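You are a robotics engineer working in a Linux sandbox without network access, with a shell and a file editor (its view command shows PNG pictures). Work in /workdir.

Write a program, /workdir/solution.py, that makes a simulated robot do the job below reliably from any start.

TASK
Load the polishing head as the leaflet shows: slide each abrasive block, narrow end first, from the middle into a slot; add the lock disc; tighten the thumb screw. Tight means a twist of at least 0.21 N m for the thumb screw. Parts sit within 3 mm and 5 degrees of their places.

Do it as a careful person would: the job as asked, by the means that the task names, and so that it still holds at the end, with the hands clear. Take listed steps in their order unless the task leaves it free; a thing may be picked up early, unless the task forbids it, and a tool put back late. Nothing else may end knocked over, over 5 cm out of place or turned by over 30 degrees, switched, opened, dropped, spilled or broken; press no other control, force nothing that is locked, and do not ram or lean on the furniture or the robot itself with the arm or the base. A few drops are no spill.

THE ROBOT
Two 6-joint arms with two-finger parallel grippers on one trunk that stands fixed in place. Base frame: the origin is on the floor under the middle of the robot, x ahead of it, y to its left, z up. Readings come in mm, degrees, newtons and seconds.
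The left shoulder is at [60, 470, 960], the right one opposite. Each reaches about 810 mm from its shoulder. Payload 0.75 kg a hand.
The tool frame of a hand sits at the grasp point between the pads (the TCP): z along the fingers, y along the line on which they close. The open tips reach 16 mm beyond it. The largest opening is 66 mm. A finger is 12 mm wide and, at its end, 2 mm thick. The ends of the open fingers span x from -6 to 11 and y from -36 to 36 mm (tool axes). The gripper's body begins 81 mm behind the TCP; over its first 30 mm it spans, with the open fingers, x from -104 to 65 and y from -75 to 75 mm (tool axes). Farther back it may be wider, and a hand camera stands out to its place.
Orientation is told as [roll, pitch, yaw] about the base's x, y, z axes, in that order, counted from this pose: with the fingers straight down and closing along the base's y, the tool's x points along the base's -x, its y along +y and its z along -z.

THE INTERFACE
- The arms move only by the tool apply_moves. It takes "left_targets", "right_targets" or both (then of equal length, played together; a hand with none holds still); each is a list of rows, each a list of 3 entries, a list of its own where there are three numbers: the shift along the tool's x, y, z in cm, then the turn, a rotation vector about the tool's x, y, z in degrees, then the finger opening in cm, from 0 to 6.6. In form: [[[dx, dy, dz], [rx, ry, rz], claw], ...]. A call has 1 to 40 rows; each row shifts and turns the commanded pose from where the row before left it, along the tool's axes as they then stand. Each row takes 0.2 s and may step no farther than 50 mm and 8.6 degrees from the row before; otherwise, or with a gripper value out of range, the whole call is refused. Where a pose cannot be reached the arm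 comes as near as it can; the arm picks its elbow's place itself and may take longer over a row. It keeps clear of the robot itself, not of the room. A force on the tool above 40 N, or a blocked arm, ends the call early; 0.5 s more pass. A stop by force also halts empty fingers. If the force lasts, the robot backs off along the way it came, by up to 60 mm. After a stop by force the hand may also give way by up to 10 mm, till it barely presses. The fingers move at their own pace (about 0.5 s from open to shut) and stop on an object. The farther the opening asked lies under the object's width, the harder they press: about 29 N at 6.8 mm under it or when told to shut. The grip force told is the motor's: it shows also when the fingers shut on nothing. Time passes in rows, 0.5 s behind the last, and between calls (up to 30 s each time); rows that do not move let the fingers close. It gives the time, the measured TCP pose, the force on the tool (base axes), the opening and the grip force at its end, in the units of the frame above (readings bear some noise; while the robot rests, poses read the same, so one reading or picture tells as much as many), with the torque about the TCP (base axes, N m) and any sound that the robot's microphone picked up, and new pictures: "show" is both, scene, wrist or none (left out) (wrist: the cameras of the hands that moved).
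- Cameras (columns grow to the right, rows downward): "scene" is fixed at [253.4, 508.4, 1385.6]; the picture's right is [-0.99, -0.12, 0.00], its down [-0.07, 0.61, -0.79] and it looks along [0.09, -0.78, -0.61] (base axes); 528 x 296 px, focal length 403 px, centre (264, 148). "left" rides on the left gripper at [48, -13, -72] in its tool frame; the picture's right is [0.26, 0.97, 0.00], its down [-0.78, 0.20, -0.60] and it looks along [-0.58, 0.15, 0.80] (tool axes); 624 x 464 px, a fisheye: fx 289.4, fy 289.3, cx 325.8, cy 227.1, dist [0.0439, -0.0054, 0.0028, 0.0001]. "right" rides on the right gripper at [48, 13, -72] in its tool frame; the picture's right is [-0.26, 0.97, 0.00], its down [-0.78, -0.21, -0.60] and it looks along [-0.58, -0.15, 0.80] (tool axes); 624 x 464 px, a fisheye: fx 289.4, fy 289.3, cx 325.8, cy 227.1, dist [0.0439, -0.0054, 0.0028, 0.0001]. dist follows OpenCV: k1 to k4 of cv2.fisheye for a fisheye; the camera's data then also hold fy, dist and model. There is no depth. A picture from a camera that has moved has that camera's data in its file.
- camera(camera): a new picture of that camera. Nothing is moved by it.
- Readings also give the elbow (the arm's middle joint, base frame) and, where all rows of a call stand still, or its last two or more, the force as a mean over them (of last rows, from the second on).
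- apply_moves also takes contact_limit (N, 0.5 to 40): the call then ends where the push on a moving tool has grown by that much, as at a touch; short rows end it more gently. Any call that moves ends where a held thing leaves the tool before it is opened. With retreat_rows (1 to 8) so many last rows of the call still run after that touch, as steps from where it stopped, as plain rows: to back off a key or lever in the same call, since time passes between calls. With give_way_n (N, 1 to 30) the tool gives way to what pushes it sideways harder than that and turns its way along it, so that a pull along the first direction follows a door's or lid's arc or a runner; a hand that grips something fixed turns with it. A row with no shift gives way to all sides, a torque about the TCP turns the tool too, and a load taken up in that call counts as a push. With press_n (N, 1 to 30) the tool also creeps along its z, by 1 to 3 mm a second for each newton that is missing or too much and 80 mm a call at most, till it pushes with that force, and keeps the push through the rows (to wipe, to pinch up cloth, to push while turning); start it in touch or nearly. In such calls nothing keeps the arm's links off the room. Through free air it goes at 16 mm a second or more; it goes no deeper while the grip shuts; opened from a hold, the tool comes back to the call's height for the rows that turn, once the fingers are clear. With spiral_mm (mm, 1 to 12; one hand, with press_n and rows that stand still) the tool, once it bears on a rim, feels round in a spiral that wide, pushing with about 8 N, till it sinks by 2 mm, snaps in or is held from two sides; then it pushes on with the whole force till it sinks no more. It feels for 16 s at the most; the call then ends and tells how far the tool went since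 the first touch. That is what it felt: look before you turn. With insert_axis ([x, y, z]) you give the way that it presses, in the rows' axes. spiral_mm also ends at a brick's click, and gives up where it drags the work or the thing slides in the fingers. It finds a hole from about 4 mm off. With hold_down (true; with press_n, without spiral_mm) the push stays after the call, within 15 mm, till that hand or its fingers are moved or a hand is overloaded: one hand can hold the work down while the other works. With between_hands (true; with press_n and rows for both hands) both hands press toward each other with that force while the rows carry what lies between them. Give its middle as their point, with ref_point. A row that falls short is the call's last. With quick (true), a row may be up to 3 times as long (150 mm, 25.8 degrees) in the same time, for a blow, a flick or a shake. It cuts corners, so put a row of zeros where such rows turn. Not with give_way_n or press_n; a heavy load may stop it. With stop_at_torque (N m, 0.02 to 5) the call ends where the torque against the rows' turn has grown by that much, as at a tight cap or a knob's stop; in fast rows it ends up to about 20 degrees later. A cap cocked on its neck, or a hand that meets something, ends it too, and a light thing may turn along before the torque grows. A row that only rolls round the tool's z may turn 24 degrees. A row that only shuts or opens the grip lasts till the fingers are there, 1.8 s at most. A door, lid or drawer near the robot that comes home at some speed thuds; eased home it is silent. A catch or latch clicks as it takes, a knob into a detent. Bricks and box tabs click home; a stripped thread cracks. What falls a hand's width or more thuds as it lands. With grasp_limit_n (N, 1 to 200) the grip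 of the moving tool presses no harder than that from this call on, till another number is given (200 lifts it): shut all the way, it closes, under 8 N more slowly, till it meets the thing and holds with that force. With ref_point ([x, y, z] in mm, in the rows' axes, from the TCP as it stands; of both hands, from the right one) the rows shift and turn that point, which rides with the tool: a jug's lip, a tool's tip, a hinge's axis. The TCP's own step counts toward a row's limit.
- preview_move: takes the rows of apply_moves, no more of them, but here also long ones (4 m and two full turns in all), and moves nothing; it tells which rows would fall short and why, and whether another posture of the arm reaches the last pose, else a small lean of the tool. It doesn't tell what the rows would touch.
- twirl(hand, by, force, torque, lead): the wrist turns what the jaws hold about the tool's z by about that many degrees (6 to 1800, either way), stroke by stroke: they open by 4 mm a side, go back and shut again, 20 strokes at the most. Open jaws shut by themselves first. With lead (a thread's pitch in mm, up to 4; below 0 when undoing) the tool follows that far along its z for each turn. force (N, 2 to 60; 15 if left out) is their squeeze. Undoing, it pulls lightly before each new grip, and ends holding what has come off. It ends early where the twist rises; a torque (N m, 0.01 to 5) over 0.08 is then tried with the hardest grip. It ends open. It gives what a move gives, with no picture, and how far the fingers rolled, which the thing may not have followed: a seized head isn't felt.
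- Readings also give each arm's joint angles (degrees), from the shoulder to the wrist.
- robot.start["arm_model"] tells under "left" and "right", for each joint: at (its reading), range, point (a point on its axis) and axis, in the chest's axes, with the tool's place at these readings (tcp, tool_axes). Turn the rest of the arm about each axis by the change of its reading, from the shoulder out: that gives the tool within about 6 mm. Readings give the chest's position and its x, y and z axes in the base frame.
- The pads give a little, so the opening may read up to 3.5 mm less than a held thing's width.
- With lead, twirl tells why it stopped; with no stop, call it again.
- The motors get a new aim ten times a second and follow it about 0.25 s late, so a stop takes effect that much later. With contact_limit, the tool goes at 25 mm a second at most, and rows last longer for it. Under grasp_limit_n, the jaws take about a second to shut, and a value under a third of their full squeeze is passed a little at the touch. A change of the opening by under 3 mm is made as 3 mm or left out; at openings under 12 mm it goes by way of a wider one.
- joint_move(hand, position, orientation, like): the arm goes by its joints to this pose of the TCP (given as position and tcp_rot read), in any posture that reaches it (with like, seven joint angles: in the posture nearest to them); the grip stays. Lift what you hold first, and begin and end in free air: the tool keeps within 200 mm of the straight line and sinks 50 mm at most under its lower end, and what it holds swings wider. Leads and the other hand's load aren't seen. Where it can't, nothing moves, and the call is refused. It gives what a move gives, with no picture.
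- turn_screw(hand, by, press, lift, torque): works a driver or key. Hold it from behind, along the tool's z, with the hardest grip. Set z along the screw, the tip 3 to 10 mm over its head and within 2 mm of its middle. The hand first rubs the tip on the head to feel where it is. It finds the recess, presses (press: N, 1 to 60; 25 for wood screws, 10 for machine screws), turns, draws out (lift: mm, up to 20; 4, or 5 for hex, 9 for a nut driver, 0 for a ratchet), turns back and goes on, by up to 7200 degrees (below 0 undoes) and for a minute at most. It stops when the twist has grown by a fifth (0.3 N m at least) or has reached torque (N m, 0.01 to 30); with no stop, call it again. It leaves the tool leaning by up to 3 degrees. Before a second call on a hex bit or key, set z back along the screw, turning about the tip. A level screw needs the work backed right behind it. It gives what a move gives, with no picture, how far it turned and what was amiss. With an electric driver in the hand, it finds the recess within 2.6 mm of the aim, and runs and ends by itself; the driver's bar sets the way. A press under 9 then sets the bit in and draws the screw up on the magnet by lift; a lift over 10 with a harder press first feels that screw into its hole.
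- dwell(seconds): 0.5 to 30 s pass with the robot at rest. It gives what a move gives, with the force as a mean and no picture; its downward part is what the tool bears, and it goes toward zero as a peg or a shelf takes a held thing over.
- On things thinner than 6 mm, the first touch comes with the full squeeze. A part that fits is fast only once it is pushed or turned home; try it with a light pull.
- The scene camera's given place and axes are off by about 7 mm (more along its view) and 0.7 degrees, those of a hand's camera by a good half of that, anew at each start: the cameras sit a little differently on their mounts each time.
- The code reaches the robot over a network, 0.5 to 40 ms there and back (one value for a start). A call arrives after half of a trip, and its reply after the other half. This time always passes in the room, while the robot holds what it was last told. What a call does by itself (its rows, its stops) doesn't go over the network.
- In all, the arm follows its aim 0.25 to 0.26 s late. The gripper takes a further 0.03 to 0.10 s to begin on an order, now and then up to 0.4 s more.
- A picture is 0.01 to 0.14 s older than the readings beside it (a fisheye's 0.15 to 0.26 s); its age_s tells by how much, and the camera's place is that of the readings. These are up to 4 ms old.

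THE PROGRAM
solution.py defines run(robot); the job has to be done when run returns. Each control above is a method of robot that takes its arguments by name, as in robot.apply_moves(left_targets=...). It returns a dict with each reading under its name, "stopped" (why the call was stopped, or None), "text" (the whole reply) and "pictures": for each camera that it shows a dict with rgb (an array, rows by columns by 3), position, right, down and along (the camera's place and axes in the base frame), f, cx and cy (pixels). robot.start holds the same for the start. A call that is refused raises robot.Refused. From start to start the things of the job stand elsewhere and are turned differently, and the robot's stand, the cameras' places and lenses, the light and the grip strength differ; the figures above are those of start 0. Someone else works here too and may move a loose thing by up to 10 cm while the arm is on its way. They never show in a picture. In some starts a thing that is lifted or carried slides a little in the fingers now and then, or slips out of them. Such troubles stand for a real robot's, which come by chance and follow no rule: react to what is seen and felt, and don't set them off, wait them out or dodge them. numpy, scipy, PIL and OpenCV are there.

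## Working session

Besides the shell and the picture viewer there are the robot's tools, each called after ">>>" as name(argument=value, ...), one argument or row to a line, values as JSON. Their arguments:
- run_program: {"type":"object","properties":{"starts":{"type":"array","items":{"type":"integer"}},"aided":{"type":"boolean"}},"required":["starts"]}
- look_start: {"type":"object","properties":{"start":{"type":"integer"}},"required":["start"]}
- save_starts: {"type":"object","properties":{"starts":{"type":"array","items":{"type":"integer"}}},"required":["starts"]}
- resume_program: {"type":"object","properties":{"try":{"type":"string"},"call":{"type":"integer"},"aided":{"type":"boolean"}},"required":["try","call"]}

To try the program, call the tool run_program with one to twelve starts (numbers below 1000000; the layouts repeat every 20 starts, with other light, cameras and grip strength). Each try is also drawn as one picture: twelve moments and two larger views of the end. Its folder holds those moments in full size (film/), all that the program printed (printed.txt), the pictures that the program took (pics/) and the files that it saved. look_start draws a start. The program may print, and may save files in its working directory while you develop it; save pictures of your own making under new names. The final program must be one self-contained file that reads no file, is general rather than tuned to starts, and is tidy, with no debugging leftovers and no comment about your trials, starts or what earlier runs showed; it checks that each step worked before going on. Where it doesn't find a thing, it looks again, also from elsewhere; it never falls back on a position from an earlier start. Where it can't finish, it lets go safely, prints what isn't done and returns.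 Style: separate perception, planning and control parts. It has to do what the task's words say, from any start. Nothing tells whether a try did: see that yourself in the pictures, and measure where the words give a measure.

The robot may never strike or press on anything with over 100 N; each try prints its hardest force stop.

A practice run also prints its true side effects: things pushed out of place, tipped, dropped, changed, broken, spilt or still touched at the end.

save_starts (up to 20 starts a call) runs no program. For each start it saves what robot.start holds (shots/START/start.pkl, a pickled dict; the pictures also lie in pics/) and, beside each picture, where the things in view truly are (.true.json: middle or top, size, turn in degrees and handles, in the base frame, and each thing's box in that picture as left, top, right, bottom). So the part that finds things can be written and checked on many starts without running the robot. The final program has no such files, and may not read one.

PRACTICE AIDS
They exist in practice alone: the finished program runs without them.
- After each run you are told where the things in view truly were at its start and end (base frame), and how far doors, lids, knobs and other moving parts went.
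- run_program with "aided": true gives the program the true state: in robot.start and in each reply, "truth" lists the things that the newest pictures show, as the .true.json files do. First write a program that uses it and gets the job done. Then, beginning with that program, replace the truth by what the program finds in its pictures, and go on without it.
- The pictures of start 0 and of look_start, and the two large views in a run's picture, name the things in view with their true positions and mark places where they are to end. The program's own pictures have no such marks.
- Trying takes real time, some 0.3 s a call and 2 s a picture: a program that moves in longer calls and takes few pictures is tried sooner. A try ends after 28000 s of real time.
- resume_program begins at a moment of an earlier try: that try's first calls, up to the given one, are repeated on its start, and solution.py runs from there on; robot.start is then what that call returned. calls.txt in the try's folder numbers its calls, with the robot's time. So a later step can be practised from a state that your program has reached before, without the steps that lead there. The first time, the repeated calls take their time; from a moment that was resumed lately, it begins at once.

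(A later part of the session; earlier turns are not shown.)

```bash
cd /workdir; cat src/a_geometry.py src/b_shapes.py src/c_kinematics.py
```

```text
"""Load the polishing head: six abrasive blocks, the lock disc, the thumb screw.

The right arm does the assembly. The left arm brings over what the right one cannot reach.
Both find everything with their hand cameras, by fitting models of the parts to edges.

Lengths are in mm and angles in degrees. A pose is a 4x4 matrix, in the base frame unless its
name says otherwise. A part's own frame has its origin under its middle and z up. The tool
frame used here has the axes of the TCP and its origin between the fingertips.
"""
from dataclasses import dataclass, replace
from functools import lru_cache
from itertools import product

import cv2
import numpy as np
from scipy.optimize import least_squares
from scipy.spatial.transform import Rotation

# ======================================================================================
# Geometry
# ======================================================================================

inv = np.linalg.inv
norm = np.linalg.norm
DOWN = np.diag([-1.0, 1.0, -1.0, 1.0])


def shift(x=0.0, y=0.0, z=0.0):
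    pose = np.eye(4)
    pose[:3, 3] = x, y, z
    return pose


def turn(axis, angle):
    i, j = {"x": (1, 2), "y": (2, 0), "z": (0, 1)}[axis]
    pose = np.eye(4)
    pose[i, i] = pose[j, j] = np.cos(np.radians(angle))
    pose[j, i] = np.sin(np.radians(angle))
    pose[i, j] = -pose[j, i]
    return pose


def nudge(step):
    """Pose from a shift and a rotation vector."""
    pose = shift(*step[:3])
    pose[:3, :3] = Rotation.from_rotvec(np.array(step[3:], float), degrees=True).as_matrix()
    return pose


def step_between(a, b):
    """Shift and rotation vector that lead from pose a to pose b, in the axes of a."""
    pose = inv(a) @ b
    return np.r_[pose[:3, 3], Rotation.from_matrix(pose[:3, :3]).as_rotvec(degrees=True)]


def carry(pose, points):
    return np.asarray(points) @ pose[:3, :3].T + pose[:3, 3]


def unit(vectors):
    return vectors / (norm(vectors, axis=-1, keepdims=True) + 1e-12)


def wrap(angle, period=360.0):
    return (angle + period / 2) % period - period / 2


def yaw_of(pose):
    return np.degrees(np.arctan2(pose[1, 0], pose[0, 0]))


def tilt_of(pose):
    return np.degrees(np.arccos(np.clip(pose[2, 2], -1, 1)))


def apart(a, b):
    """Distance between two poses as seen from above."""
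    return norm(a[:2, 3] - b[:2, 3])


# ======================================================================================
# Models of the parts and the hand
# ======================================================================================

LIGHT, DARK, SLATE, STEEL, GREEN, WARM, SHADED = range(7)
COLOURS = np.array([[0.5, 0, 0], [0, 0, 0], [0.2, 0, 0], [1.5, 0, 0],  # how bright, green and warm
                    [0.4, 3, 0], [0.5, 0, 3], [-0.5, 0, 3]])


class Solid:
    """Convex body between two level polygons whose sides are parallel."""

    def __init__(self, outline, bottom, top, colour, top_outline=None, pose=np.eye(4)):
        low = np.array(outline, float)
        high = low if top_outline is None else np.array(top_outline, float)
        if cv2.contourArea(low.astype(np.float32), oriented=True) < 0:
            low, high = low[::-1], high[::-1]
        n = len(low)
        low, high = np.c_[low, np.full(n, bottom)], np.c_[high, np.full(n, top)]
        sides = unit(np.cross(np.roll(low, -1, 0) - low, high - low))
        self.colour = colour
        self.corners = carry(pose, np.vstack([low, high]))
        self.normals = np.vstack([sides, [0, 0, -1], [0, 0, 1]]) @ pose[:3, :3].T
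        self.offsets = (self.corners @ self.normals.T).max(0)
        self.edges = [edge for i in range(n) for edge in (
            (i, (i + 1) % n, i, n), (n + i, n + (i + 1) % n, i, n + 1), (i, n + i, i, (i - 1) % n))]


class Shape:
    """Union of solids, with points sampled along their edges."""

    def __init__(self, solids, spacing=2.0):
        self.solids = solids
        self.normals = np.vstack([s.normals for s in solids])
        self.offsets = np.concatenate([s.offsets for s in solids])
        self.starts = np.cumsum([0] + [len(s.normals) for s in solids[:-1]])
        self.colours = np.array([s.colour for s in solids])
        self.middle = solids[0].corners.mean(0)
        rows = []
        for solid in solids:
            for a, b, one, other in solid.edges:
                start, span = solid.corners[a], solid.corners[b] - solid.corners[a]
                count = round(norm(span) / spacing)
                rows += [(start + span * (i + 0.5) / count, unit(span), solid.normals[one],
                          solid.normals[other]) for i in range(count)]
        self.points, self.tangents, self.one_face, self.other_face = np.array(rows).swapaxes(0, 1)

    def cast(self, origin, rays):
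        """Distance to, and colour of, the first solid along each ray."""
        slope = (self.normals @ rays.T).astype(np.float32) + 1e-9
        reach = (self.offsets - self.normals @ origin).astype(np.float32)[:, None] / slope
        enter = np.maximum.reduceat(np.where(slope < 0, reach, -np.inf), self.starts)
        leave = np.minimum.reduceat(np.where(slope < 0, np.inf, reach), self.starts)
        depth = np.where((0 < enter) & (enter < leave), enter, np.inf)
        return depth.min(0), self.colours[depth.argmin(0)]

    def distance(self, points):
        """Lower bound of each point's distance to the shape; negative inside."""
        return np.maximum.reduceat(self.normals @ points.T - self.offsets[:, None], self.starts).min(0)

    def laid(self, tilt, spin=0.0):
        """Pose of the shape on a level, tipped toward x, with the middle of its first solid above the origin."""
        rotation = turn("y", tilt) @ turn("z", -spin)
        return shift(*-carry(rotation, self.middle)[:2], -carry(rotation, self.points)[:, 2].min()) @ rotation


def circle(radius, corners):
    angles = np.linspace(0, 2 * np.pi, corners, endpoint=False)
    return radius * np.c_[np.cos(angles), np.sin(angles)]


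def rectangle(x0, x1, y0, y1):
    return np.array([[x0, y0], [x1, y0], [x1, y1], [x0, y1]])


def octagon(x, y, corner):
    quarter = np.array([[x, y - corner], [x - corner, y]])
    return np.vstack([quarter, quarter[::-1] * [-1, 1], -quarter, quarter[::-1] * [1, -1]])


PLATE_HEIGHT = 44.0
PLATE_RADIUS = 100.0
RAIL_HEIGHT = 8.5
SEAT_RADIUS = 66.8
BLOCK_HEIGHT = 40.0
HUB_HEIGHT = 19.0
HOLDER_HEIGHT = 28.0
KNOB_HEIGHT = 17.0
SHANK_LENGTH = 24.4
FULL_OPENING = 66.0


def in_slot(angle, radius, height=0.0):
    return turn("z", angle) @ shift(radius, 0, height)


def block_solids(pose=np.eye(4)):
    """A block's narrow end points along x."""
    body = octagon(21, 11, 1)
    foot = [[-22, -17.8], [20, -15], [22, -13.6], [22, 13.6], [20, 15], [-22, 17.8]]
    return [Solid(body, 11.4, 39, GREEN, pose=pose), Solid(body, 39, BLOCK_HEIGHT, GREEN, octagon(20, 10, 0.414), pose),
            Solid(rectangle(-21.5, 21.5, -10.7, 10.7), 5.6, 11.4, DARK, pose=pose), Solid(foot, 0, 5.6, DARK, pose=pose)]


@lru_cache
def head_shape(filled=()):
    """The head with blocks in the slots at these angles. Its frame lies on its plate, with x along a slot."""
    solids = [Solid(circle(PLATE_RADIUS, 48), -10, 0, LIGHT), Solid(circle(4.45, 12), -1, 0.05, DARK)]
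    wall = np.array([[46.5, 18.8], [89.5, 16.0], [89.5, 22.8], [46.5, 24.7]])
    lip = np.array([[46.5, 16.25], [55.5, 12.0], [89.5, 12.0], [89.5, 22.8], [46.5, 24.7]])
    for angle in range(0, 360, 60):
        slot = turn("z", angle)
        solids.append(Solid(rectangle(89.5, 93.5, -15, 15), 0, RAIL_HEIGHT, DARK, pose=slot))
        for side in (1, -1):
            solids.append(Solid(wall * [1, side], 0, 5.8, DARK, pose=slot))
            solids.append(Solid(lip * [1, side], 5.8, RAIL_HEIGHT, DARK, pose=slot))
    for angle in filled:
        solids += block_solids(in_slot(angle, SEAT_RADIUS))
    return Shape(solids, 4.0)


def finger_shape(opening):
    """Envelope of both fingers in the tool frame."""
    solids = []
    for side in ([1, 1], [1, -1]):
        def section(x0, x1, y0, y1):
            return rectangle(x0, x1, opening / 2 + y0, opening / 2 + y1) * side
        solids.append(Solid(section(-23, 15.5, 4, 24), -48, 0.5, DARK,
                            top_outline=section(-5.5, 5.5, 0, 3)))
        solids.append(Solid(section(-40, 27, -4, 34), -84, -46, DARK,
                            top_outline=section(-23, 24, 1, 26)))
    return Shape(solids, 8.0)


def finger_edges(opening):
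    """Points and tangents of the finger edges that a hand camera sees against the background."""
    points, tangents = [], []
    for side in (1, -1):
        y = side * opening / 2
        far, near = (-4.88, y, 0), (4.88, y + side * 2.35, 0)
        for start, run, stations, sense in ((far, (-0.359, side * 0.0995, -1), range(2, 60, 2), 1),
                                            (far, (1, 0, 0), range(1, 10), -1),
                                            (near, (0.203, side * 0.428, -1), range(2, 48, 2), -1)):
            points += [start + np.multiply(run, s) for s in stations]
            tangents += [np.multiply(run, side * sense)] * len(stations)
    return np.array(points), unit(np.array(tangents))


HEAD = head_shape()
BLOCK = Shape(block_solids(), 1.5)
DISC = Shape([Solid(circle(42.5, 64), 3.2, 7.1, SHADED), Solid(circle(42.5, 64), 7.1, 7.2, WARM),
              Solid(circle(16, 32), 7.2, HUB_HEIGHT - 0.1, SHADED),
              Solid(circle(16, 32), HUB_HEIGHT - 0.1, HUB_HEIGHT, WARM),
              Solid(circle(4.3, 12), HUB_HEIGHT - 0.1, HUB_HEIGHT + 0.02, DARK)])
HOLDER = Shape([Solid(rectangle(-25, 25, -25, 25), 0, HOLDER_HEIGHT - 0.1, SHADED),
                Solid(rectangle(-25, 25, -25, 25), HOLDER_HEIGHT - 0.1, HOLDER_HEIGHT, WARM)])
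SCREW = Shape([Solid(circle(15.7, 32), 1.5, KNOB_HEIGHT - 1.5, DARK), Solid(circle(15, 32), 0, KNOB_HEIGHT - 0.1, DARK),
               Solid(circle(15, 32), KNOB_HEIGHT - 0.1, KNOB_HEIGHT, SLATE),
               Solid(circle(4, 20), 0.8 - SHANK_LENGTH, 0, STEEL),
               Solid(circle(3.2, 20), -SHANK_LENGTH, 0.8 - SHANK_LENGTH, STEEL, circle(4, 20))], 1.2)


@dataclass(frozen=True, eq=False)
class Kind:
    """A kind of loose part. The first solid of its shape is the coloured one."""
    name: str
    shape: Shape
    tone: tuple      # greenness and warmth, and how far they may be off
    period: float    # turn after which its coloured solid looks the same; 0 if it is round
    radius: float
    stances: tuple   # tilts and spins in which it may lie after a fall
    count: int = 1


BLOCKS = Kind("abrasive block", BLOCK, (0.5, -0.05, 0.3), 180, 28, ((0, 0), (91, 0), (99, 90), (180, 0)), 6)
DISCS = Kind("lock disc", DISC, (0.34, 0.6, 0.25), 0, 43, ((0, 0), (25, 0)))
HOLDERS = Kind("screw holder", HOLDER, (0.0, 0.5, 0.22), 90, 35, ())
SCREWS = Kind("thumb screw", SCREW, (0.0, 0.0, 0.2), 0, 30, ((0, 0), (64, 0), (90, 0), (180, 0)))
KINDS = (BLOCKS, DISCS, HOLDERS, SCREWS)


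# ======================================================================================
# Arm kinematics
# ======================================================================================

TCP_IN_TOOL = shift(-3.4, 0, -16.6)
TRUNK_EDGE = (158, 828)    # x and z of the upper front edge of the trunk's ledge
HAND_BALLS = np.array([[-3, 42, -86, 49], [-3, -42, -86, 49], [46, 0, -100, 23], [-98, 0, -130, 36],
                       [0, 0, -172, 48], [0, 34, -16, 23], [0, -34, -16, 23]])  # x, y, z and radius


def trunk_room(tool):
    """Room between a hand and the trunk, from which the robot keeps it away."""
    balls = carry(tool, HAND_BALLS[:, :3])
    return (norm(np.maximum(balls[:, ::2] - TRUNK_EDGE, 0), axis=1) - HAND_BALLS[:, 3]).min()


class Chain:
    """Kinematics of one arm, for its six joints from the shoulder out."""

    AXES = "zyyzyz"
    LINKS = [shift(), shift(60, 0, 300), shift(z=300), shift(), shift(), shift(z=199.7) @ inv(TCP_IN_TOOL)]
    LOW = np.array([-170, -100, 27, -170, 12, -169])
    HIGH = np.array([170, 67.5, 170, 170, 121, 169])

    def __init__(self, hand):
        self.shoulder = np.array([60.0, 470.0 if hand == "left" else -470.0, 960.0])

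    def frames(self, joints):
        frames = [shift(*self.shoulder)]
        for axis, angle, link in zip(self.AXES, joints, self.LINKS):
            frames.append(frames[-1] @ turn(axis, angle) @ link)
        return frames

    def forward(self, joints):
        return self.frames(joints)[-1]

    def jacobian(self, joints):
        """Motion of the tool about the base's origin for a degree of each joint."""
        frames = np.array(self.frames(joints)[:-1])
        axes = np.array([frame[:3, "xyz".index(axis)] for frame, axis in zip(frames, self.AXES)])
        return np.c_[np.radians(np.cross(frames[:, :3, 3], axes)), axes].T

    def inverse(self, tool):
        """Joint angles with the elbow up; the arm is stretched where the pose is too far."""
        x, y, z = (tool @ inv(self.LINKS[-1]))[:3, 3] - self.shoulder
        upper, fore, kink = np.hypot(60, 300), 300.0, np.arctan2(60, 300)
        bend = np.arccos(np.clip((x * x + y * y + z * z - upper ** 2 - fore ** 2) / (2 * upper * fore), -1, 1))
        rise = np.arctan2(np.hypot(x, y), z) - np.arctan2(fore * np.sin(bend), upper + fore * np.cos(bend))
        arm = np.degrees([np.arctan2(y, x), rise - kink, bend + kink])
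        w = (turn("z", arm[0]) @ turn("y", arm[1] + arm[2])).T @ tool
        wrist = np.arctan2(w[1, 2], w[0, 2]), np.arccos(np.clip(w[2, 2], -1, 1)), np.arctan2(w[2, 1], -w[2, 0])
        return np.r_[arm, np.degrees(wrist)]
```

```bash
cd /workdir; cat src/d_perception.py
```

```text
# ======================================================================================
# Perception
# ======================================================================================

class Lens:
    """Fisheye projection of a hand camera, and its colour balance."""

    def __init__(self, picture):
        self.focal = np.array([picture["f"], picture["fy"]])
        self.centre = np.array([picture["cx"], picture["cy"]])
        self.terms = np.r_[np.array(picture["dist"])[::-1], 1]
        self.size = np.array(picture["rgb"].shape[1::-1])
        pixels = picture["rgb"].reshape(-1, 3).astype(np.float32)
        brightness = pixels.mean(1)
        pixels = pixels[brightness > 0.45 * np.percentile(brightness, 90)]
        self.white = np.median(pixels / pixels.mean(1, keepdims=True), 0) * np.median(pixels)

    def project(self, points):
        radius = norm(points[..., :2], axis=-1) + 1e-9
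        angle = np.arctan2(radius, points[..., 2])
        scale = angle * np.polyval(self.terms, angle ** 2) / radius
        return points[..., :2] * scale[..., None] * self.focal + self.centre

    def rays(self, pixels):
        flat = (pixels - self.centre) / self.focal
        angle = radius = norm(flat, axis=-1, keepdims=True)
        for _ in range(5):
            angle = radius / np.polyval(self.terms, angle ** 2)
        return np.concatenate([unit(flat) * np.sin(angle), np.cos(angle)], -1)

    def covers(self, pixels):
        inside = ((pixels > 4) & (pixels < self.size - 5)).all(-1)
        return inside & (norm(pixels - self.centre, axis=-1) < 295)

    def channels(self, rgb):
        """Brightness, greenness and warmth, with grey of the usual brightness at (1, 0, 0)."""
        mix = np.array([[1 / 3, 1 / 3, 1 / 3], [-1, 2, -1], [1, 0, -1]]) / self.white
        return cv2.GaussianBlur((rgb @ mix.T).astype(np.float32), (0, 0), 0.7)


def sample(image, pixels):
    return cv2.remap(image, pixels.astype(np.float32), None, cv2.INTER_LINEAR)


def seek_edges(channels, pixels, normals, contrasts, span):
    """Offset and strength of the best step in colour along each normal, within span pixels."""
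    offsets = np.arange(-span - 1, span + 1.1, 0.5)
    line = pixels[:, None] + offsets[:, None] * normals[:, None]
    along = (normals[:, ::-1] * [-1, 1])[:, None]
    profile = (sum(sample(channels, line + k * along) for k in (-1, 0, 1)) * contrasts[:, None]).sum(-1) / 3
    slope, offsets = profile[:, 2:] - profile[:, :-2], offsets[1:-1]
    best = (slope * np.exp(-0.5 * (offsets / span) ** 2)).argmax(1).clip(1, len(offsets) - 2)
    before, peak, after = (slope[np.arange(len(best)), best + k] for k in (-1, 0, 1))
    fraction = np.clip(0.5 * (before - after) / np.minimum(before - 2 * peak + after, -1e-9), -1, 1)
    strength = np.where(peak >= np.maximum(before, after), np.clip(peak / 0.06, 0, 1), 0)
    return offsets[best] + 0.5 * fraction, strength


def edge_normals(project, points, tangents):
    pixels = project(points)
    return pixels, unit(project(points + 0.1 * tangents) - pixels)[:, ::-1] * [-1, 1]


def find_mount(lens, hand, pictures, opening):
    """Pose of a hand's camera in its tool frame, from the outline of the fingers."""
    side = 1 if hand == "right" else -1
    axes = [[-0.2545 * side, -0.7758, -0.5774], [0.9671, -0.2045 * side, -0.1516 * side], [0, -0.597, 0.8023]]
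    mount = TCP_IN_TOOL @ shift(48.4, 12.8 * side, -72.4)
    mount[:3, :3] = Rotation.from_matrix(axes).as_matrix()
    channels = np.mean([lens.channels(picture["rgb"]) for picture in pictures], 0)
    points, tangents = finger_edges(opening)
    points, tangents = carry(inv(mount), points), tangents @ mount[:3, :3]
    _, normals = edge_normals(lens.project, points, tangents)
    smooth = cv2.GaussianBlur(np.log(channels[..., 0] + 0.08), (0, 0), 2)
    gradient = np.dstack(np.gradient(smooth)[::-1])
    places = np.mgrid[-9:9:27j, -9:9:27j, -20:20:21j].reshape(3, -1).T
    slopes = (sample(gradient, lens.project(points[::2] - places[:, None])) * normals[::2]).sum(-1)
    place = places[np.clip(slopes, -0.05, 0.1).mean(1).argmax()]
    for span in (5, 3, 2):
        pixels = lens.project(points - place)
        offsets, strength = seek_edges(channels, pixels, normals, np.eye(3)[:1], span)
        place = least_squares(lambda p: strength * (((lens.project(points - p) - pixels) * normals).sum(1) - offsets),
                              place, loss="cauchy", f_scale=span / 4).x
    return mount @ shift(*place)


@dataclass
class Fit:
    pose: np.ndarray
    score: float
    count: int


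class View:
    """One picture of a hand camera. Bodies are pairs of a shape and its pose."""

    def __init__(self, lens, picture, tool, mount, opening):
        self.lens, self.tool, self.camera = lens, tool, tool @ mount
        self.channels = lens.channels(picture["rgb"])
        self.fingers = (finger_shape(opening), tool)

    def project(self, points):
        return self.lens.project(carry(inv(self.camera), points))

    def rays(self, pixels):
        return self.lens.rays(pixels) @ self.camera[:3, :3].T

    def cast(self, bodies, pixels):
        """Distance and colour that the bodies should show at these pixels."""
        rays = self.rays(pixels)
        depth, colour = np.full(len(rays), np.inf), np.full(len(rays), LIGHT)
        for shape, pose in [self.fingers, *bodies]:
            distance, found = shape.cast(carry(inv(pose), self.camera[:3, 3]), rays @ pose[:3, :3])
            if tilt_of(pose) > 45:
                found[found == SLATE] = DARK
            colour = np.where(distance < depth, found, colour)
            depth = np.minimum(distance, depth)
        return depth, colour

    def usable(self, pixels):
        """Whether pixels lie in the picture and clear of the gripper's body."""
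        return self.lens.covers(pixels) & (self.rays(pixels) @ self.tool[:3, 2] > 0.25)

    def open_area(self, bodies, level):
        """Mask of the picture: 1 where neither the hand nor a body hides what stands on a level."""
        width, height = self.lens.size
        pixels = np.mgrid[2:width:4, 2:height:4].T.astype(float)
        depth = self.cast(bodies, pixels.reshape(-1, 2))[0].reshape(pixels.shape[:2])
        hit = self.camera[2, 3] + np.minimum(depth, 1e4) * self.rays(pixels)[..., 2]
        mask = self.usable(pixels) & (hit < level + RAIL_HEIGHT + 3)
        return cv2.resize(cv2.erode(mask.astype(np.float32), None), (width, height))

    def outline(self, shape, pose, others):
        """Edge points of a shape that should show, and the step in colour across each."""
        sight = carry(inv(pose), self.camera[:3, 3]) - shape.points
        facing = ((sight * shape.one_face).sum(1) > 0) | ((sight * shape.other_face).sum(1) > 0)
        pixels, normals = edge_normals(lambda p: self.project(carry(pose, p)), shape.points, shape.tangents)
        index = np.flatnonzero(facing & self.usable(pixels))
        bodies = [(shape, pose), *others]
        index = index[self.cast(bodies, pixels[index])[0] > norm(sight[index], axis=1) - 0.4]
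        across = pixels[index] + np.array([-2, -0.2, 0.2, 2])[:, None, None] * normals[index]
        far_back, back, front, far_front = self.cast(bodies, across.reshape(-1, 2))[1].reshape(4, -1)
        clean = (back == far_back) & (front == far_front) & (back != front)
        return index[clean], unit(COLOURS[front] - COLOURS[back])[clean]

    def fit(self, shape, guess, spread, others=(), spans=(10, 6, 4, 2.5, 2), frame=np.eye(4)):
        """Fit a shape to the edges. Spread is how far the guess may be off in the axes of frame."""
        firmness = np.kron(np.eye(2), (inv(frame) @ guess)[:3, :3]) / np.array(spread)[:, None]
        pose, prior = guess, firmness.T @ firmness
        for stage, span in enumerate(spans):
            if stage % 2 == 0:
                index, contrasts = self.outline(shape, pose, others)
                points = shape.points[index]
                if len(index) < 8:
                    return Fit(guess, 0.0, 0)

            def pixels_at(trial):
                return self.project(carry(trial, points))

            pixels, normals = edge_normals(lambda p: self.project(carry(pose, p)), points, shape.tangents[index])
            offsets, strength = seek_edges(self.channels, pixels, normals, contrasts, span)
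            slopes = np.array([((pixels_at(pose @ nudge(0.01 * axis)) - pixels) * normals).sum(1) / 0.01
                               for axis in np.eye(6)]).T
            misses = offsets
            for _ in range(4):
                weights = strength ** 2 / (1 + (1.7 * misses / span) ** 2) ** 2 / max(1.0, span / 3) ** 2
                step = np.linalg.solve(slopes.T * weights @ slopes + prior,
                                       slopes.T * weights @ misses - prior @ step_between(guess, pose))
                pose = pose @ nudge(step)
                misses = offsets - ((pixels_at(pose) - pixels) * normals).sum(1)
        return Fit(pose, float(np.mean(strength * np.exp(-2 * (misses / span) ** 2))), len(index))

    def from_above(self, image, centre, radius, cell):
        """An image laid on the level plane through centre, with x across and y down the rows."""
        ticks = np.arange(-round(radius / cell), round(radius / cell) + 1) * cell
        points = np.dstack([*np.meshgrid(ticks, ticks), np.zeros((len(ticks), len(ticks)))]) + centre
        return sample(image, self.project(points)), points

    def on_level(self, pixel, level):
        """Where a pixel's ray meets a level plane, or None if it runs too flat."""
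        ray = self.rays(np.asarray(pixel, float))
        return self.camera[:3, 3] + ray * (level - self.camera[2, 3]) / ray[2] if ray[2] < -0.3 else None


HEAD_SPREAD = (20, 20, 20, 6, 6, 6)


def find_head(view, levels, others=(), shape=HEAD, near=0.0):
    """Search these levels for the star of dark rails, turned by about near; the best fit, or None."""
    cell, reach = 3.0, 330
    mask = view.open_area(others, min(levels))
    shade = np.log(view.channels[..., 0].clip(0) + 0.1)
    ticks = np.arange(-33, 34) * cell
    grid = np.dstack([*np.meshgrid(ticks, ticks), np.full((len(ticks), len(ticks)), RAIL_HEIGHT - 1)])
    ring = (norm(grid[..., :2], axis=-1) > 30) & (norm(grid[..., :2], axis=-1) < 96)
    stars = {}
    for yaw in range(0, 60, 5):
        rails = HEAD.distance(carry(turn("z", -yaw), grid.reshape(-1, 3))).reshape(ring.shape) < 0
        stars[yaw] = (ring * (rails[ring].mean() - rails)).astype(np.float32)
    guesses = []
    for level in levels:
        centre = view.on_level(view.lens.centre + [0, -60], level + RAIL_HEIGHT)
        if centre is None:
            continue
        plan, points = view.from_above(np.dstack([shade * mask, mask]), centre, reach, cell)
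        wide = cv2.GaussianBlur(plan, (0, 0), 4)
        detail = np.clip(plan[..., 0] - plan[..., 1] * wide[..., 0] / (wide[..., 1] + 1e-3), -0.15, 0.15)
        for yaw, star in stars.items():
            _, score, _, (column, row) = cv2.minMaxLoc(cv2.filter2D(detail, -1, star))
            guesses.append((score, shift(*points[row, column, :2], level) @ turn("z", near + wrap(yaw - near, 60))))
    guesses.sort(key=lambda guess: -guess[0])
    fits = [view.fit(shape, pose, HEAD_SPREAD, others, (12, 10, 8, 6, 4, 2.5, 2)) for _, pose in guesses[:3]]
    return max((fit for fit in fits if fit.score > 0.5 and fit.count > 120), key=lambda fit: fit.score, default=None)


def tone_mask(view, kind):
    tones = view.channels[..., 1:] / (view.channels[..., :1] + 0.1)
    return norm(tones - kind.tone[:2], axis=-1) < kind.tone[2]


def unlike_table(view):
    """Pixels that are very dark or lack the table's mauve tinge."""
    bright, green, _ = cv2.split(cv2.GaussianBlur(view.channels, (0, 0), 1.2))
    green = green / (bright + 0.1)
    return (bright < 0.2) | (green > np.percentile(green[bright > 0.4 * bright.mean()], 12) + 0.035)


def shank_share(view, pose):
    """Share of the screw's shank that stands out against the table; its bright steel has faint edges."""
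    pixels = view.project(carry(pose, np.linspace([0, 0, -4], [0, 0, 2 - SHANK_LENGTH], 10)))
    return sample(unlike_table(view).astype(np.float32), pixels[None]).mean()


def colour_share(view, kind, pose, others):
    """Share of a part's coloured solid that shows its colour; nan unless most of it is in view."""
    points = carry(pose, 0.7 * kind.shape.solids[0].corners + 0.3 * kind.shape.middle)
    pixels = view.project(points)
    seen = view.usable(pixels) & (view.cast(others, pixels)[0] > norm(points - view.camera[:3, 3], axis=1))
    columns, rows = pixels[seen].astype(int).T
    return tone_mask(view, kind)[rows, columns].mean() if seen.mean() > 0.7 else np.nan


def silhouette(view, solid, pose, centre, cell):
    """Template of a solid as seen on the level plane through centre: positive inside, negative around."""
    eye = view.camera[:3, 3]
    sight = carry(pose, solid.corners) - eye
    outline = (eye + sight * (centre[2] - eye[2]) / sight[:, 2:] - centre)[:, :2] / cell
    half = int(np.abs(outline).max()) + 5
    inside = np.zeros((2 * half + 1, 2 * half + 1), np.float32)
    cv2.fillConvexPoly(inside, cv2.convexHull(np.round(16 * (outline + half)).astype(np.int32)), 1, shift=4)
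    ring = cv2.dilate(inside, None, iterations=3) - inside
    return 0.7 * inside / inside.sum() - 0.3 * ring / ring.sum()


def guess_parts(view, kind, level, others):
    """Poses on a level at which a part of a kind would show as a patch of its colour does."""
    cell, solid = 2.0, kind.shape.solids[0]
    mask, least = tone_mask(view, kind), 0.38
    if kind is SCREWS:
        mask, least = mask & unlike_table(view) & (view.channels[..., 0] < 0.85), 0.55
    evidence = (2 * mask.astype(np.float32) - 1) * view.open_area(others, level)
    _, _, stats, centroids = cv2.connectedComponentsWithStats((evidence > 0.5).astype(np.uint8))
    poses, guesses = [turn("z", yaw) for yaw in np.arange(0, max(kind.period, 1), 10)], []
    for size, centroid in zip(stats[1:, cv2.CC_STAT_AREA], centroids[1:]):
        centre = view.on_level(centroid, level + kind.shape.middle[2])
        if size < 120 or centre is None or norm(centre - view.camera[:3, 3]) > 450:
            continue
        plan, points = view.from_above(evidence, centre, 130, cell)
        scores = np.array([cv2.filter2D(plan, -1, silhouette(view, solid, shift(*centre[:2], level) @ pose, centre, cell))
                           for pose in poses])
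        scores[:, norm(points - centre, axis=-1) > 60] = 0
        while scores.max() > least:
            which, row, column = np.unravel_index(scores.argmax(), scores.shape)
            scores[:, norm(points - points[row, column], axis=-1) < 25] = 0
            guess = shift(*points[row, column, :2], level) @ poses[which]
            if all(apart(guess, other) > 8 for other in guesses):
                guesses.append(guess)
    return guesses


@dataclass(eq=False)
class Part:
    kind: Kind
    pose: np.ndarray
    score: float = 0.0
    lead: float = 0.0    # for a block: how much better it has fitted this way round than the other

    def update(self, seen):
        """Take over a new sighting. Of the poses that look alike, keep the one nearest to the old."""
        yaw = yaw_of(inv(seen.pose) @ self.pose)
        rest = wrap(yaw, self.kind.period or 1e-6)
        if self.kind is BLOCKS:
            lead = seen.lead
            if apart(self.pose, seen.pose) < 12 and abs(rest) < 12:
                lead += self.lead if abs(yaw) < 90 else -self.lead
            self.pose, self.lead = seen.pose @ turn("z", 0 if lead >= 0 else 180), abs(lead)
        else:
            self.pose = seen.pose @ turn("z", yaw - rest)


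def is_convincing(view, kind, fit, others):
    """Whether a fit shows a part. The knurled knob has a ragged outline, so its colour counts too."""
    least = 0.28 if kind is SCREWS and colour_share(view, kind, fit.pose, others) > 0.9 else 0.42
    return fit.score > least and fit.count >= 70


def fit_part(view, kind, guess, others, askew=False):
    """The part that stands near a guessed pose, or None. Unless it is askew, it keeps its level."""
    spread = (8, 8, 4, 10, 10, 15) if askew or tilt_of(guess) > 4 else (8, 8, 1.5, 0.4, 0.4, 15 if kind.period else 0.01)
    fits = sorted((view.fit(kind.shape, guess @ turn("z", yaw), spread, others, (8, 6, 4, 3, 2))
                   for yaw in ((0, 180) if kind is BLOCKS else (0,))), key=lambda fit: -fit.score)
    if not is_convincing(view, kind, fits[0], others):
        return None
    pose, score = fits[0].pose, fits[0].score
    if kind is SCREWS and tilt_of(pose) > 45:
        score += 0.5 * (shank_share(view, pose) - 0.8)
    return Part(kind, pose, score, fits[0].score - fits[-1].score)


def fit_fallen(view, kind, guess, others):
    """The part that lies in any stance where a standing one was guessed, or None."""
    level, eye = guess[2, 3], view.camera[:3, 3]
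    sight = carry(guess, kind.shape.middle) - eye
    fits = []
    for tilt, spin in kind.stances:
        stance = kind.shape.laid(tilt, spin)
        x, y, _ = eye + sight * (level + carry(stance, kind.shape.middle)[2] - eye[2]) / sight[2]
        fits += [view.fit(kind.shape, shift(x, y, level) @ turn("z", yaw) @ stance, (6, 6, 3, 6, 6, 10), others, (8, 6, 4, 3))
                 for yaw in np.arange(0, 360 if tilt % 180 else max(kind.period, 1), 20)]
    fits.sort(key=lambda fit: -fit.score)
    parts = []
    for part in filter(None, (fit_part(view, kind, fit.pose, others, askew=True) for fit in fits[:6])):
        lowest = carry(part.pose, kind.shape.points)[:, 2].min()
        rise = np.clip(lowest, level, level + RAIL_HEIGHT) - lowest
        if abs(rise) < 10:
            part.pose = shift(*sight * rise / sight[2]) @ part.pose
            parts.append(part)
    return max(parts, key=lambda part: part.score, default=None)


def in_line(view, part, pose):
    """Whether a part would show at the same place in a view if it stood at another pose."""
    here, there = (carry(at, part.kind.shape.middle) - view.camera[:3, 3] for at in (part.pose, pose))
    return norm(np.cross(here, unit(there))) < 15


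def is_gone(view, part, others):
    """Whether a part that was not found has its place in plain view, with none of its colour there."""
    share, distance = colour_share(view, part.kind, part.pose, others), norm(part.pose[:3, 3] - view.camera[:3, 3])
    return share <= 1 and distance < 190 if part.kind is SCREWS else share < 0.25 and distance < 390


def find_held(view, shape, held, others):
    """Fit of a part between the fingers, where it may have slid or swung since it was at held."""
    best = None
    for swing, slide in ((0, 0), (0, 6), (12, 2), (-12, 2), (25, 4), (-25, 4), (0, 12)):
        guess = view.tool @ shift(z=slide - 8) @ turn("y", swing) @ shift(z=8) @ held
        fit = view.fit(shape, guess, (4, 0.5, 4, 0.7, 5, 0.7), others, frame=view.tool)
        if best is None or fit.score > best.score + 0.05:
            best = fit
        if best.score > 0.6:
            break
    return best


def calibrate(chains, mounts, sightings):
    """Joint offsets and camera mounts by hand, and the head's level pose.

    A sighting is a hand, its joint readings, and the head's pose as its camera saw it.
    """
    def unpack(x):
        parts = dict(zip(chains, x[4:].reshape(-1, 9)))
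        return ({hand: part[:6] for hand, part in parts.items()},
                {hand: nudge(np.r_[0, 0, 0, part[6:]]) @ mounts[hand] for hand, part in parts.items()},
                shift(*x[:3]) @ turn("z", x[3]))

    def misses(x):
        offsets, cameras, head = unpack(x)
        steps = np.array([step_between(head, chains[hand].forward(joints + offsets[hand]) @ cameras[hand] @ seen)
                          for hand, joints, seen in sightings])
        steps[:, 5] = wrap(steps[:, 5], 60)
        return np.r_[(steps / [0.8, 0.8, 0.8, 0.2, 0.2, 0.15]).ravel(),
                     (x[4:].reshape(-1, 9) / np.r_[np.full(6, 2.0), np.full(3, 0.25)]).ravel()]

    hand, joints, seen = sightings[0]
    first = chains[hand].forward(joints) @ mounts[hand] @ seen
    start = np.r_[first[:3, 3], yaw_of(first), np.zeros(9 * len(chains))]
    return unpack(least_squares(misses, start, loss="soft_l1", f_scale=2).x)


class Scene:
    """What is known of the table: the head, what is mounted on it, and the loose parts."""

    def __init__(self, head):
        self.head = head
        self.table = head[2, 3] - PLATE_HEIGHT
        self.filled = ()     # angles of the slots with a block
        self.mounted = {}    # poses of the disc and the screw in the head's frame, by kind
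        self.parts = []
        self.upset = False   # whether parts may have fallen over
        self.places = [head[:2, 3]]

    def of_kind(self, kind):
        return [part for part in self.parts if part.kind is kind]

    def loose(self, kind):
        """How many parts of a kind are not on the head yet."""
        return kind.count - (len(self.filled) if kind is BLOCKS else kind in self.mounted)

    def holder_of(self, screw):
        """The holder in which a screw stands, or None."""
        return next((holder for holder in self.of_kind(HOLDERS)
                     if norm(screw.pose[:3, 3] - carry(holder.pose, [0, 0, HOLDER_HEIGHT])) < 8), None)

    def lift(self, part):
        """Strike a part from the loose ones, with a screw that stands in it."""
        self.parts = [other for other in self.parts if part not in (other, self.holder_of(other))]

    def is_on_plate(self, part):
        return apart(part.pose, self.head) < PLATE_RADIUS

    def on_head(self, without=None):
        return [(head_shape(self.filled), self.head),
                *((kind.shape, self.head @ pose) for kind, pose in self.mounted.items() if kind is not without)]

    def bodies(self, without=None):
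        return self.on_head() + [(part.kind.shape, part.pose) for part in self.parts if part is not without]

    def see_head(self, view, held=()):
        """Fit the head anew, so that it is placed right for the arm's present posture."""
        shape, others = head_shape(self.filled), self.bodies()[1:] + list(held)
        fit = view.fit(shape, self.head, (4, 4, 3, 0.7, 0.7, 1), others, (10, 6, 4, 3, 3))
        if fit.score < 0.4 or fit.count < 40:
            fit = find_head(view, [self.table + PLATE_HEIGHT], held, shape, yaw_of(self.head))
            if fit is None:
                return False
        self.head = fit.pose
        return True

    def see_mounted(self, view, kind, held=()):
        """Fit the mounted disc or screw anew."""
        others = self.on_head(kind) + list(held)
        fit = view.fit(kind.shape, self.head @ self.mounted[kind], (2, 2, 3, 0.5, 0.5, 0.01), others, (8, 6, 4, 3, 3))
        if not is_convincing(view, kind, fit, others):
            return False
        self.mounted[kind] = inv(self.head) @ fit.pose
        return True

    def floors(self, kind, fallen):
        """Where a part of a kind may stand or lie: the middle and the radius of each level area."""
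        floors = [(shift(z=-PLATE_HEIGHT) @ self.head, np.inf)] + [(self.head, PLATE_RADIUS)] * (kind is not HOLDERS)
        if kind is SCREWS:
            floors += [(holder.pose @ shift(z=HOLDER_HEIGHT), HOLDERS.radius) for holder in self.of_kind(HOLDERS)]
            return floors if fallen else []
        return floors + [(self.head @ shift(z=BLOCK_HEIGHT), PLATE_RADIUS)] * (fallen and kind is DISCS)

    def search(self, view, kind, held):
        """The loose parts of a kind that a view shows. Those due next may have fallen, once the scene is upset."""
        fallen = self.upset and kind is next(filter(self.loose, (BLOCKS, DISCS, SCREWS, HOLDERS)))
        others, seats = [*self.on_head(), *held], []
        if kind is SCREWS:
            holders = [holder.pose for holder in self.of_kind(HOLDERS)]
            others += [(HOLDER, pose) for pose in holders]
            seats = [pose @ shift(z=HOLDER_HEIGHT) for pose in holders] + [self.head @ shift(z=SHANK_LENGTH)] * fallen
        found = [replace(part, score=part.score + 0.2)
                 for part in filter(None, (fit_part(view, kind, seat, others) for seat in seats))]
        guesses = [part.pose for part in self.of_kind(kind) if tilt_of(part.pose) >= 4]
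        guesses += [guess for middle, radius in self.floors(kind, fallen)
                    for guess in guess_parts(view, kind, middle[2, 3], others) if apart(guess, middle) < radius]
        for guess in guesses:
            if any(part.score > 0.68 and in_line(view, part, guess) for part in found):
                continue
            level = tilt_of(guess) < 4
            part = None if kind is SCREWS and level else fit_part(view, kind, guess, others)
            if fallen and level and not (part and part.score > 0.68):
                part = fit_fallen(view, kind, guess, others)
            if part and (part.score > 0.56 or not fallen):
                found.append(part)
        parts = []
        for part in sorted(found, key=lambda part: -part.score):
            if all(apart(part.pose, other.pose) > 25 and not in_line(view, other, part.pose) for other in parts):
                parts.append(part)
        return parts[:kind.count]

    def see_parts(self, view, held=()):
        """Add the loose parts that a view shows, and forget those that have left their places."""
        for kind in KINDS:
            missed = self.of_kind(kind)
            for part in self.search(view, kind, held) if self.loose(kind) else []:
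                known = [old for old in missed if apart(old.pose, part.pose) < 32]
                if known:
                    missed.remove(known[0])
                    known[0].update(part)
                else:
                    self.parts.append(part)
                if not self.is_on_plate(part):
                    self.places.append(part.pose[:2, 3])
            for part in missed:
                if is_gone(view, part, self.bodies(part) + list(held)):
                    self.parts.remove(part)
```

```bash
cd /workdir; cat src/f_planning.py
```

```text
# ======================================================================================
# Planning
# ======================================================================================

HOVER = 45.0        # height of the look before a grasp
SLIDE_START = 19.0  # where a block is set down, from the middle of the head toward its slot
EASY_ELBOW = 48.0   # with a straighter elbow, the arm sags and feels forces poorly
RUN_UP = 9.0        # how far behind a block the finger comes down that is to push it


@dataclass(frozen=True, eq=False)
class Grasp:
    pose: np.ndarray    # the tool in the part's frame
    width: float
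    cost: float

    @property
    def opening(self):
        return min(self.width + 16, FULL_OPENING)


def grasps(height, depth, faces, leans):
    """Grasps about a point at a height, which the tips pass by depth. Faces are (spin, width, cost).

    With a negative lean, the camera is under the hand and sees the part from the side.
    """
    return [Grasp(shift(z=height) @ turn("z", spin) @ turn("y", lean) @ DOWN @ shift(z=depth), width, cost)
            for spin, width, cost in faces for lean in leans]


LEANS = range(-40, 41, 8)
GRASPS = {BLOCKS: grasps(25, 10, [(0, 22, 0), (180, 22, 0), (90, 42, 25), (270, 42, 25)], LEANS),
          DISCS: grasps(14, 5, [(spin, 32, 0) for spin in range(0, 360, 30)], range(-32, 9, 8)),
          HOLDERS: grasps(20, 7, [(spin, 50, 0) for spin in range(0, 360, 90)], LEANS),
          SCREWS: grasps(10, 5, [(spin, 31, 0) for spin in range(0, 360, 20)], range(-48, -19, 4))}

# Grasps for turning over what has fallen, and the tilts at which a part is let go and then comes to rest.
TURNING = {BLOCKS: grasps(25, 4, [(0, 22, 0), (180, 22, 0)], range(-96, 97, 8))
           + grasps(25, 4, [(90, 42, 0), (270, 42, 0)], range(-176, 181, 8)),
           SCREWS: grasps(7, 3, [(spin, 31, 0) for spin in range(0, 360, 90)], range(-176, 181, 8))}
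LAYINGS = {BLOCKS: ((0, 0), (12, 0), (22, 0), (95, 95)), SCREWS: ((64, 64), (90, 90), (104, 90))}
UPRIGHT = ((0, 0),)
DETOUR = 300.0      # cost of having to turn a part over once more

# The open hand astride a block, with one fingertip low on its wide end.
PUSHES = [Grasp(shift(-21, 0, 13) @ turn("x", side) @ turn("y", -back) @ shift(x=FULL_OPENING / 2) @ turn("z", spin) @ DOWN,
                FULL_OPENING, 20 * (back < 0))
          for spin in (90, 270) for side in range(-32, 33, 8) for back in range(-4, 40, 7)]


@lru_cache
def hand_points(opening):
    """Points on the fingers, the gripper's body and its camera, and the room that each needs."""
    fingers = finger_shape(opening)
    fingers = np.vstack([fingers.points, *(solid.corners for solid in fingers.solids)])
    body = carry(TCP_IN_TOOL, np.mgrid[-104:65:9j, -75:75:9j, -111:-81:2j].reshape(3, -1).T)
    camera = carry(TCP_IN_TOOL, [[48, -13, -72], [48, 13, -72]])
    room = np.r_[np.full(len(fingers), 1.0), np.full(len(body), 12.0), 24, 24]
    return np.vstack([fingers, body, camera]), room


def eased(rows):
    """Shares of a way that start and end gently, for a way of so many rows at full pace."""
    count = int(np.ceil(1.4 * rows)) + 1
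    return 0.5 - 0.5 * np.cos(np.pi * np.arange(1, count + 1) / count)


def any_way_round(pose, step=20):
    return [pose @ turn("z", yaw) for yaw in range(0, 360, step)]


def bearing_of(arm, point):
    return np.degrees(np.arctan2(*(point - arm.chain.shoulder)[1::-1]))


def slot_angles(head):
    """The slots in the leaflet's order: right, left, then the other pairs of opposites."""
    first = 60 * round((-90 - yaw_of(head)) / 60)
    return [(first + angle) % 360 for angle in (0, 180, 60, 240, 120, 300)]


def stands_before(block, angle):
    """Whether a block, by its pose in the head's frame, can be pushed into the slot at an angle."""
    x, y, z, *rotation = step_between(in_slot(angle, 0), block)
    return 8 < x < SEAT_RADIUS + 3 and abs(y) < 4 and abs(z) < 3 and norm(rotation) < 10


def viewpoint(arm, target, distance, side=0.0, lean=0.0, spin=0.0):
    """A pose within reach from which the arm's camera has a target in open view, or None."""
    bearing = bearing_of(arm, target)
    for more in range(0, 45, 4):
        tool = (shift(*target) @ turn("z", bearing + side * (1 - more / 60)) @ turn("y", -lean - more) @ DOWN
                @ turn("z", spin) @ shift(0.27 * distance - 20, 0, -distance - more))
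        if arm.slack(tool) > 0:
            return tool
    return None


def rest_pose(arm):
    x, y, z = arm.chain.shoulder
    return shift(x + 220, 0.85 * y, z + 20) @ DOWN


@dataclass
class Plan:
    """An arm takes a part; with a spot, it only sets it down there for the right arm."""
    arm: object
    part: Part
    grasp: Grasp
    spot: np.ndarray = None


class Planner:
    def __init__(self, scene):
        self.scene = scene
        self.failed = []    # grasps that have not worked out since the last part was taken

    def clearance(self, tool, opening, without=None, load=None):
        """Room left around the hand, and around the shape that it holds."""
        points, room = hand_points(round(opening))
        if load is not None:
            corners = carry(load.pose, load.part.kind.shape.points[::4])
            points, room = np.vstack([points, corners]), np.r_[room, np.zeros(len(corners))]
        points = carry(tool, points)
        gaps = points[:, 2] - self.scene.table
        for shape, pose in self.scene.bodies(without):
            near = points[:, 2] < pose[2, 3] + 75
            if apart(pose, tool) < 280 and near.any():
                gaps[near] = np.minimum(gaps[near], shape.distance(carry(inv(pose), points[near])))
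        return (gaps - room).min()

    def cost(self, arm, grasp, pose, part, spare=0.0):
        """How awkward a grasp is with the part at a pose; infinite if it cannot be done."""
        tool = pose @ grasp.pose
        lean = tilt_of(tool @ DOWN)
        slack = min(arm.slack(tool), arm.slack(shift(z=HOVER) @ tool)) if lean < 56 else -np.inf
        if slack < spare:
            return np.inf
        room = min(self.clearance(shift(z=rise) @ tool, grasp.opening, part) for rise in (0, 25))
        if room < 0:
            return np.inf
        points = carry(tool, hand_points(round(grasp.opening))[0])
        behind_head = points[:, 0] - self.scene.head[0, 3] - 0.35 * (points[:, 2] - self.scene.table)
        overhang = max(0.0, behind_head.max() - PLATE_RADIUS - 30)
        stretch = max(0.0, EASY_ELBOW - arm.chain.inverse(shift(z=HOVER) @ tool)[2])
        return 0.5 * (lean + stretch) + 5 * max(0.0, 4 - room) + 0.4 * max(0.0, 12 - slack) + overhang

    def suited(self, arm, choices, goals, part, combine=min):
        """The grasps that can hold a part at any of the goals (with max: at all), and their costs, best first."""
        costs = [(grasp.cost + combine(self.cost(arm, grasp, goal, part, 0.5) for goal in goals), grasp)
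                 for grasp in choices]
        return sorted((pair for pair in costs if pair[0] < np.inf), key=lambda pair: pair[0])

    def handiest(self, arm, goals):
        """The goal at which the arm can best hold its load as it lies in the fingers, or None."""
        grasp = Grasp(inv(arm.load.pose), arm.load.width, 0)
        cost, index = min(((self.cost(arm, grasp, goal, None, -1), index) for index, goal in enumerate(goals)),
                          default=(np.inf, 0))
        return goals[index] if cost < np.inf else None

    def best(self, arm, suited, pose, part):
        """The cheapest of the suited grasps for taking a part at a pose."""
        best = (np.inf, None)
        for cost, grasp in suited:
            if cost < best[0]:
                cost += self.cost(arm, grasp, pose, part, 0.5) + 15 * self.failed.count(grasp)
                best = min(best, (cost, grasp), key=lambda pair: pair[0])
        return best

    def free_spots(self, part, arms):
        """Free places on the table between those where parts have stood, the handiest first."""
        places = np.array(self.scene.places, np.float32)
        table = cv2.convexHull(places)
        (x0, y0), (x1, y1) = places.min(0), places.max(0)
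        taken = [(self.scene.head, PLATE_RADIUS + 10)]
        taken += [(other.pose, other.kind.radius) for other in self.scene.parts if other is not part]
        spots = []
        for x, y in np.mgrid[x0:x1:12, y0:y1:12].reshape(2, -1).T:
            spot = shift(x, y, self.scene.table)
            room = min(apart(spot, pose) - radius for pose, radius in taken) - part.kind.radius
            if room > 6 and cv2.pointPolygonTest(table, (x, y), True) > 0.6 * part.kind.radius - 25:
                reach = max(norm(arm.chain.shoulder[:2] - (x, y)) for arm in arms)
                spots.append((max(reach, 560) - 1.5 * min(room, 35), spot))
        return [spot for _, spot in sorted(spots, key=lambda pair: pair[0])]

    def relay(self, giver, taker, part, suited):
        """Cost and plan for setting a part down so that the taker has a suited grasp on it, or can right it."""
        kind = part.kind
        if kind is SCREWS or kind is BLOCKS and tilt_of(part.pose) > 45:
            picks, layings = self.suited(giver, TURNING[kind], [part.pose], part), product(LAYINGS[kind], range(0, 360, 90))
            suited = suited + [(DETOUR, grasp) for grasp in TURNING[kind] if 40 < tilt_of(grasp.pose @ DOWN) < 70]
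        else:
            picks, layings = self.suited(giver, GRASPS[kind], [part.pose], part)[:12], product(UPRIGHT, [0])
        ways = [(kind.shape.laid(tilt, spin), kind.shape.laid(rest, spin), tilt - rest) for (tilt, rest), spin in layings]
        best = (np.inf, None)
        spots = self.free_spots(part, (giver, taker))[:60:3] if picks else []
        for tried, spot in enumerate(spots):
            if best[1] and tried > (1 if best[0] < DETOUR else 4):
                break
            for (loose, resting, rock), yaw in product(ways, range(0, 360, 30)):
                footing = spot @ turn("z", yaw_of(part.pose) + yaw)
                cost, grasp = self.best(giver, picks, footing @ loose, part)
                if cost + rock < best[0]:
                    cost += rock + self.best(taker, suited, footing @ resting, part)[0] + 0.03 * abs(wrap(yaw))
                    best = min(best, (cost, Plan(giver, part, grasp, footing @ loose)), key=lambda pair: pair[0])
        return best

    def lay_aside(self, arm, near):
        """A pose on the table, handy for the near arm too, in which an arm can let go of its load; or None."""
        part, closing = arm.load.part, arm.load.pose[1]
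        spin = np.degrees(np.arctan2(-closing[0], closing[1]))
        footings = [pose for spot in self.free_spots(part, [arm, near])[:40:2] for pose in any_way_round(spot, 30)]
        for tilt, _ in LAYINGS.get(part.kind, UPRIGHT):
            stances = [part.kind.shape.laid(tilt, spin + side) for side in (0, 180)]
            pose = self.handiest(arm, [footing @ stance for footing, stance in product(footings, stances)])
            if pose is not None:
                return pose
        return None

    def fetch(self, arms, takers, parts, goals):
        """The next move toward one of the takers holding one of the parts, fit for one of the goals; or None."""
        options, plans = [], []
        for taker, part in product(takers, parts):
            suited = self.suited(taker, GRASPS[part.kind], goals, part)
            cost, grasp = self.best(taker, suited, part.pose, part)
            if suited:
                options.append((taker, part, suited))
                plans.append((cost, Plan(taker, part, grasp)))
        for taker, part, suited in sorted(options, key=lambda option: option[1].pose[1, 3]):
            if min(cost for cost, _ in plans) > suited[0][0] + 30 and not self.scene.holder_of(part):
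                for giver in arms:
                    cost, plan = self.relay(giver, taker, part, suited[:200 if part.kind is SCREWS else 24])
                    plans.append((suited[0][0] + 20 + 0.2 * (cost - suited[0][0]), plan))
        cost, plan = min(plans, key=lambda pair: pair[0], default=(np.inf, None))
        return plan if cost < np.inf else None

    def bring_holder(self, giver, taker, holder, goals):
        """Plan for moving the holder to where the taker can draw the screw and hold it at one of the goals."""
        suited = [(cost, Grasp(shift(z=HOLDER_HEIGHT) @ grasp.pose, grasp.width, grasp.cost))
                  for cost, grasp in self.suited(taker, GRASPS[SCREWS], goals, None)]
        return self.relay(giver, taker, holder, suited[:24])[1]

    def stroke(self, arm, knob):
        """The most upright grasp on the knob, and how far either way the arm can turn it about its bearing."""
        for lean, half in ((0, 150), (8, 55), (16, 55), (24, 55), (32, 45), (40, 35)):
            grasp = Grasp(shift(z=9) @ turn("y", -lean) @ DOWN @ shift(-TCP_IN_TOOL[0, 3], 0, 5), 30, 0)
            if all(self.cost(arm, grasp, knob @ turn("z", yaw), None, 2) < np.inf
                   for yaw in np.linspace(-half, half, 7)):
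                return grasp, half
        return None, 0

    def route(self, arm, goal):
        """Joint paths to a goal: up, across as low as is safe, and down."""
        start, chain = arm.tool, arm.chain
        for floor in self.scene.table + np.arange(30, 260, 15):
            a, b = (shift(z=max(0.0, floor - pose[2, 3])) @ pose for pose in (start, goal))
            first, last = chain.inverse(a), chain.inverse(b)
            across = []
            for share in eased(max(np.abs(last - first).max() / 7, norm(b[:3, 3] - a[:3, 3]) / 35)):
                tool = chain.forward(first + share * (last - first))
                across.append(shift(z=a[2, 3] + share * (b[2, 3] - a[2, 3]) - tool[2, 3]) @ tool)
            if all(self.clearance(tool, max(arm.opening, arm.width), load=arm.load) > 20 for tool in [a, *across]):
                break
        return [[chain.inverse(tool) for tool in leg] for leg in (straight(start, a), across, straight(b, goal)) if leg]


def straight(start, goal, pace=25.0):
    """Poses along a straight way; pace is the longest step."""
    whole = step_between(start, goal)
    rows = max(norm(whole[:3]) / pace, norm(whole[3:]) / 6)
    return [start @ nudge(share * whole) for share in eased(rows)] if rows > 1e-3 else []
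```

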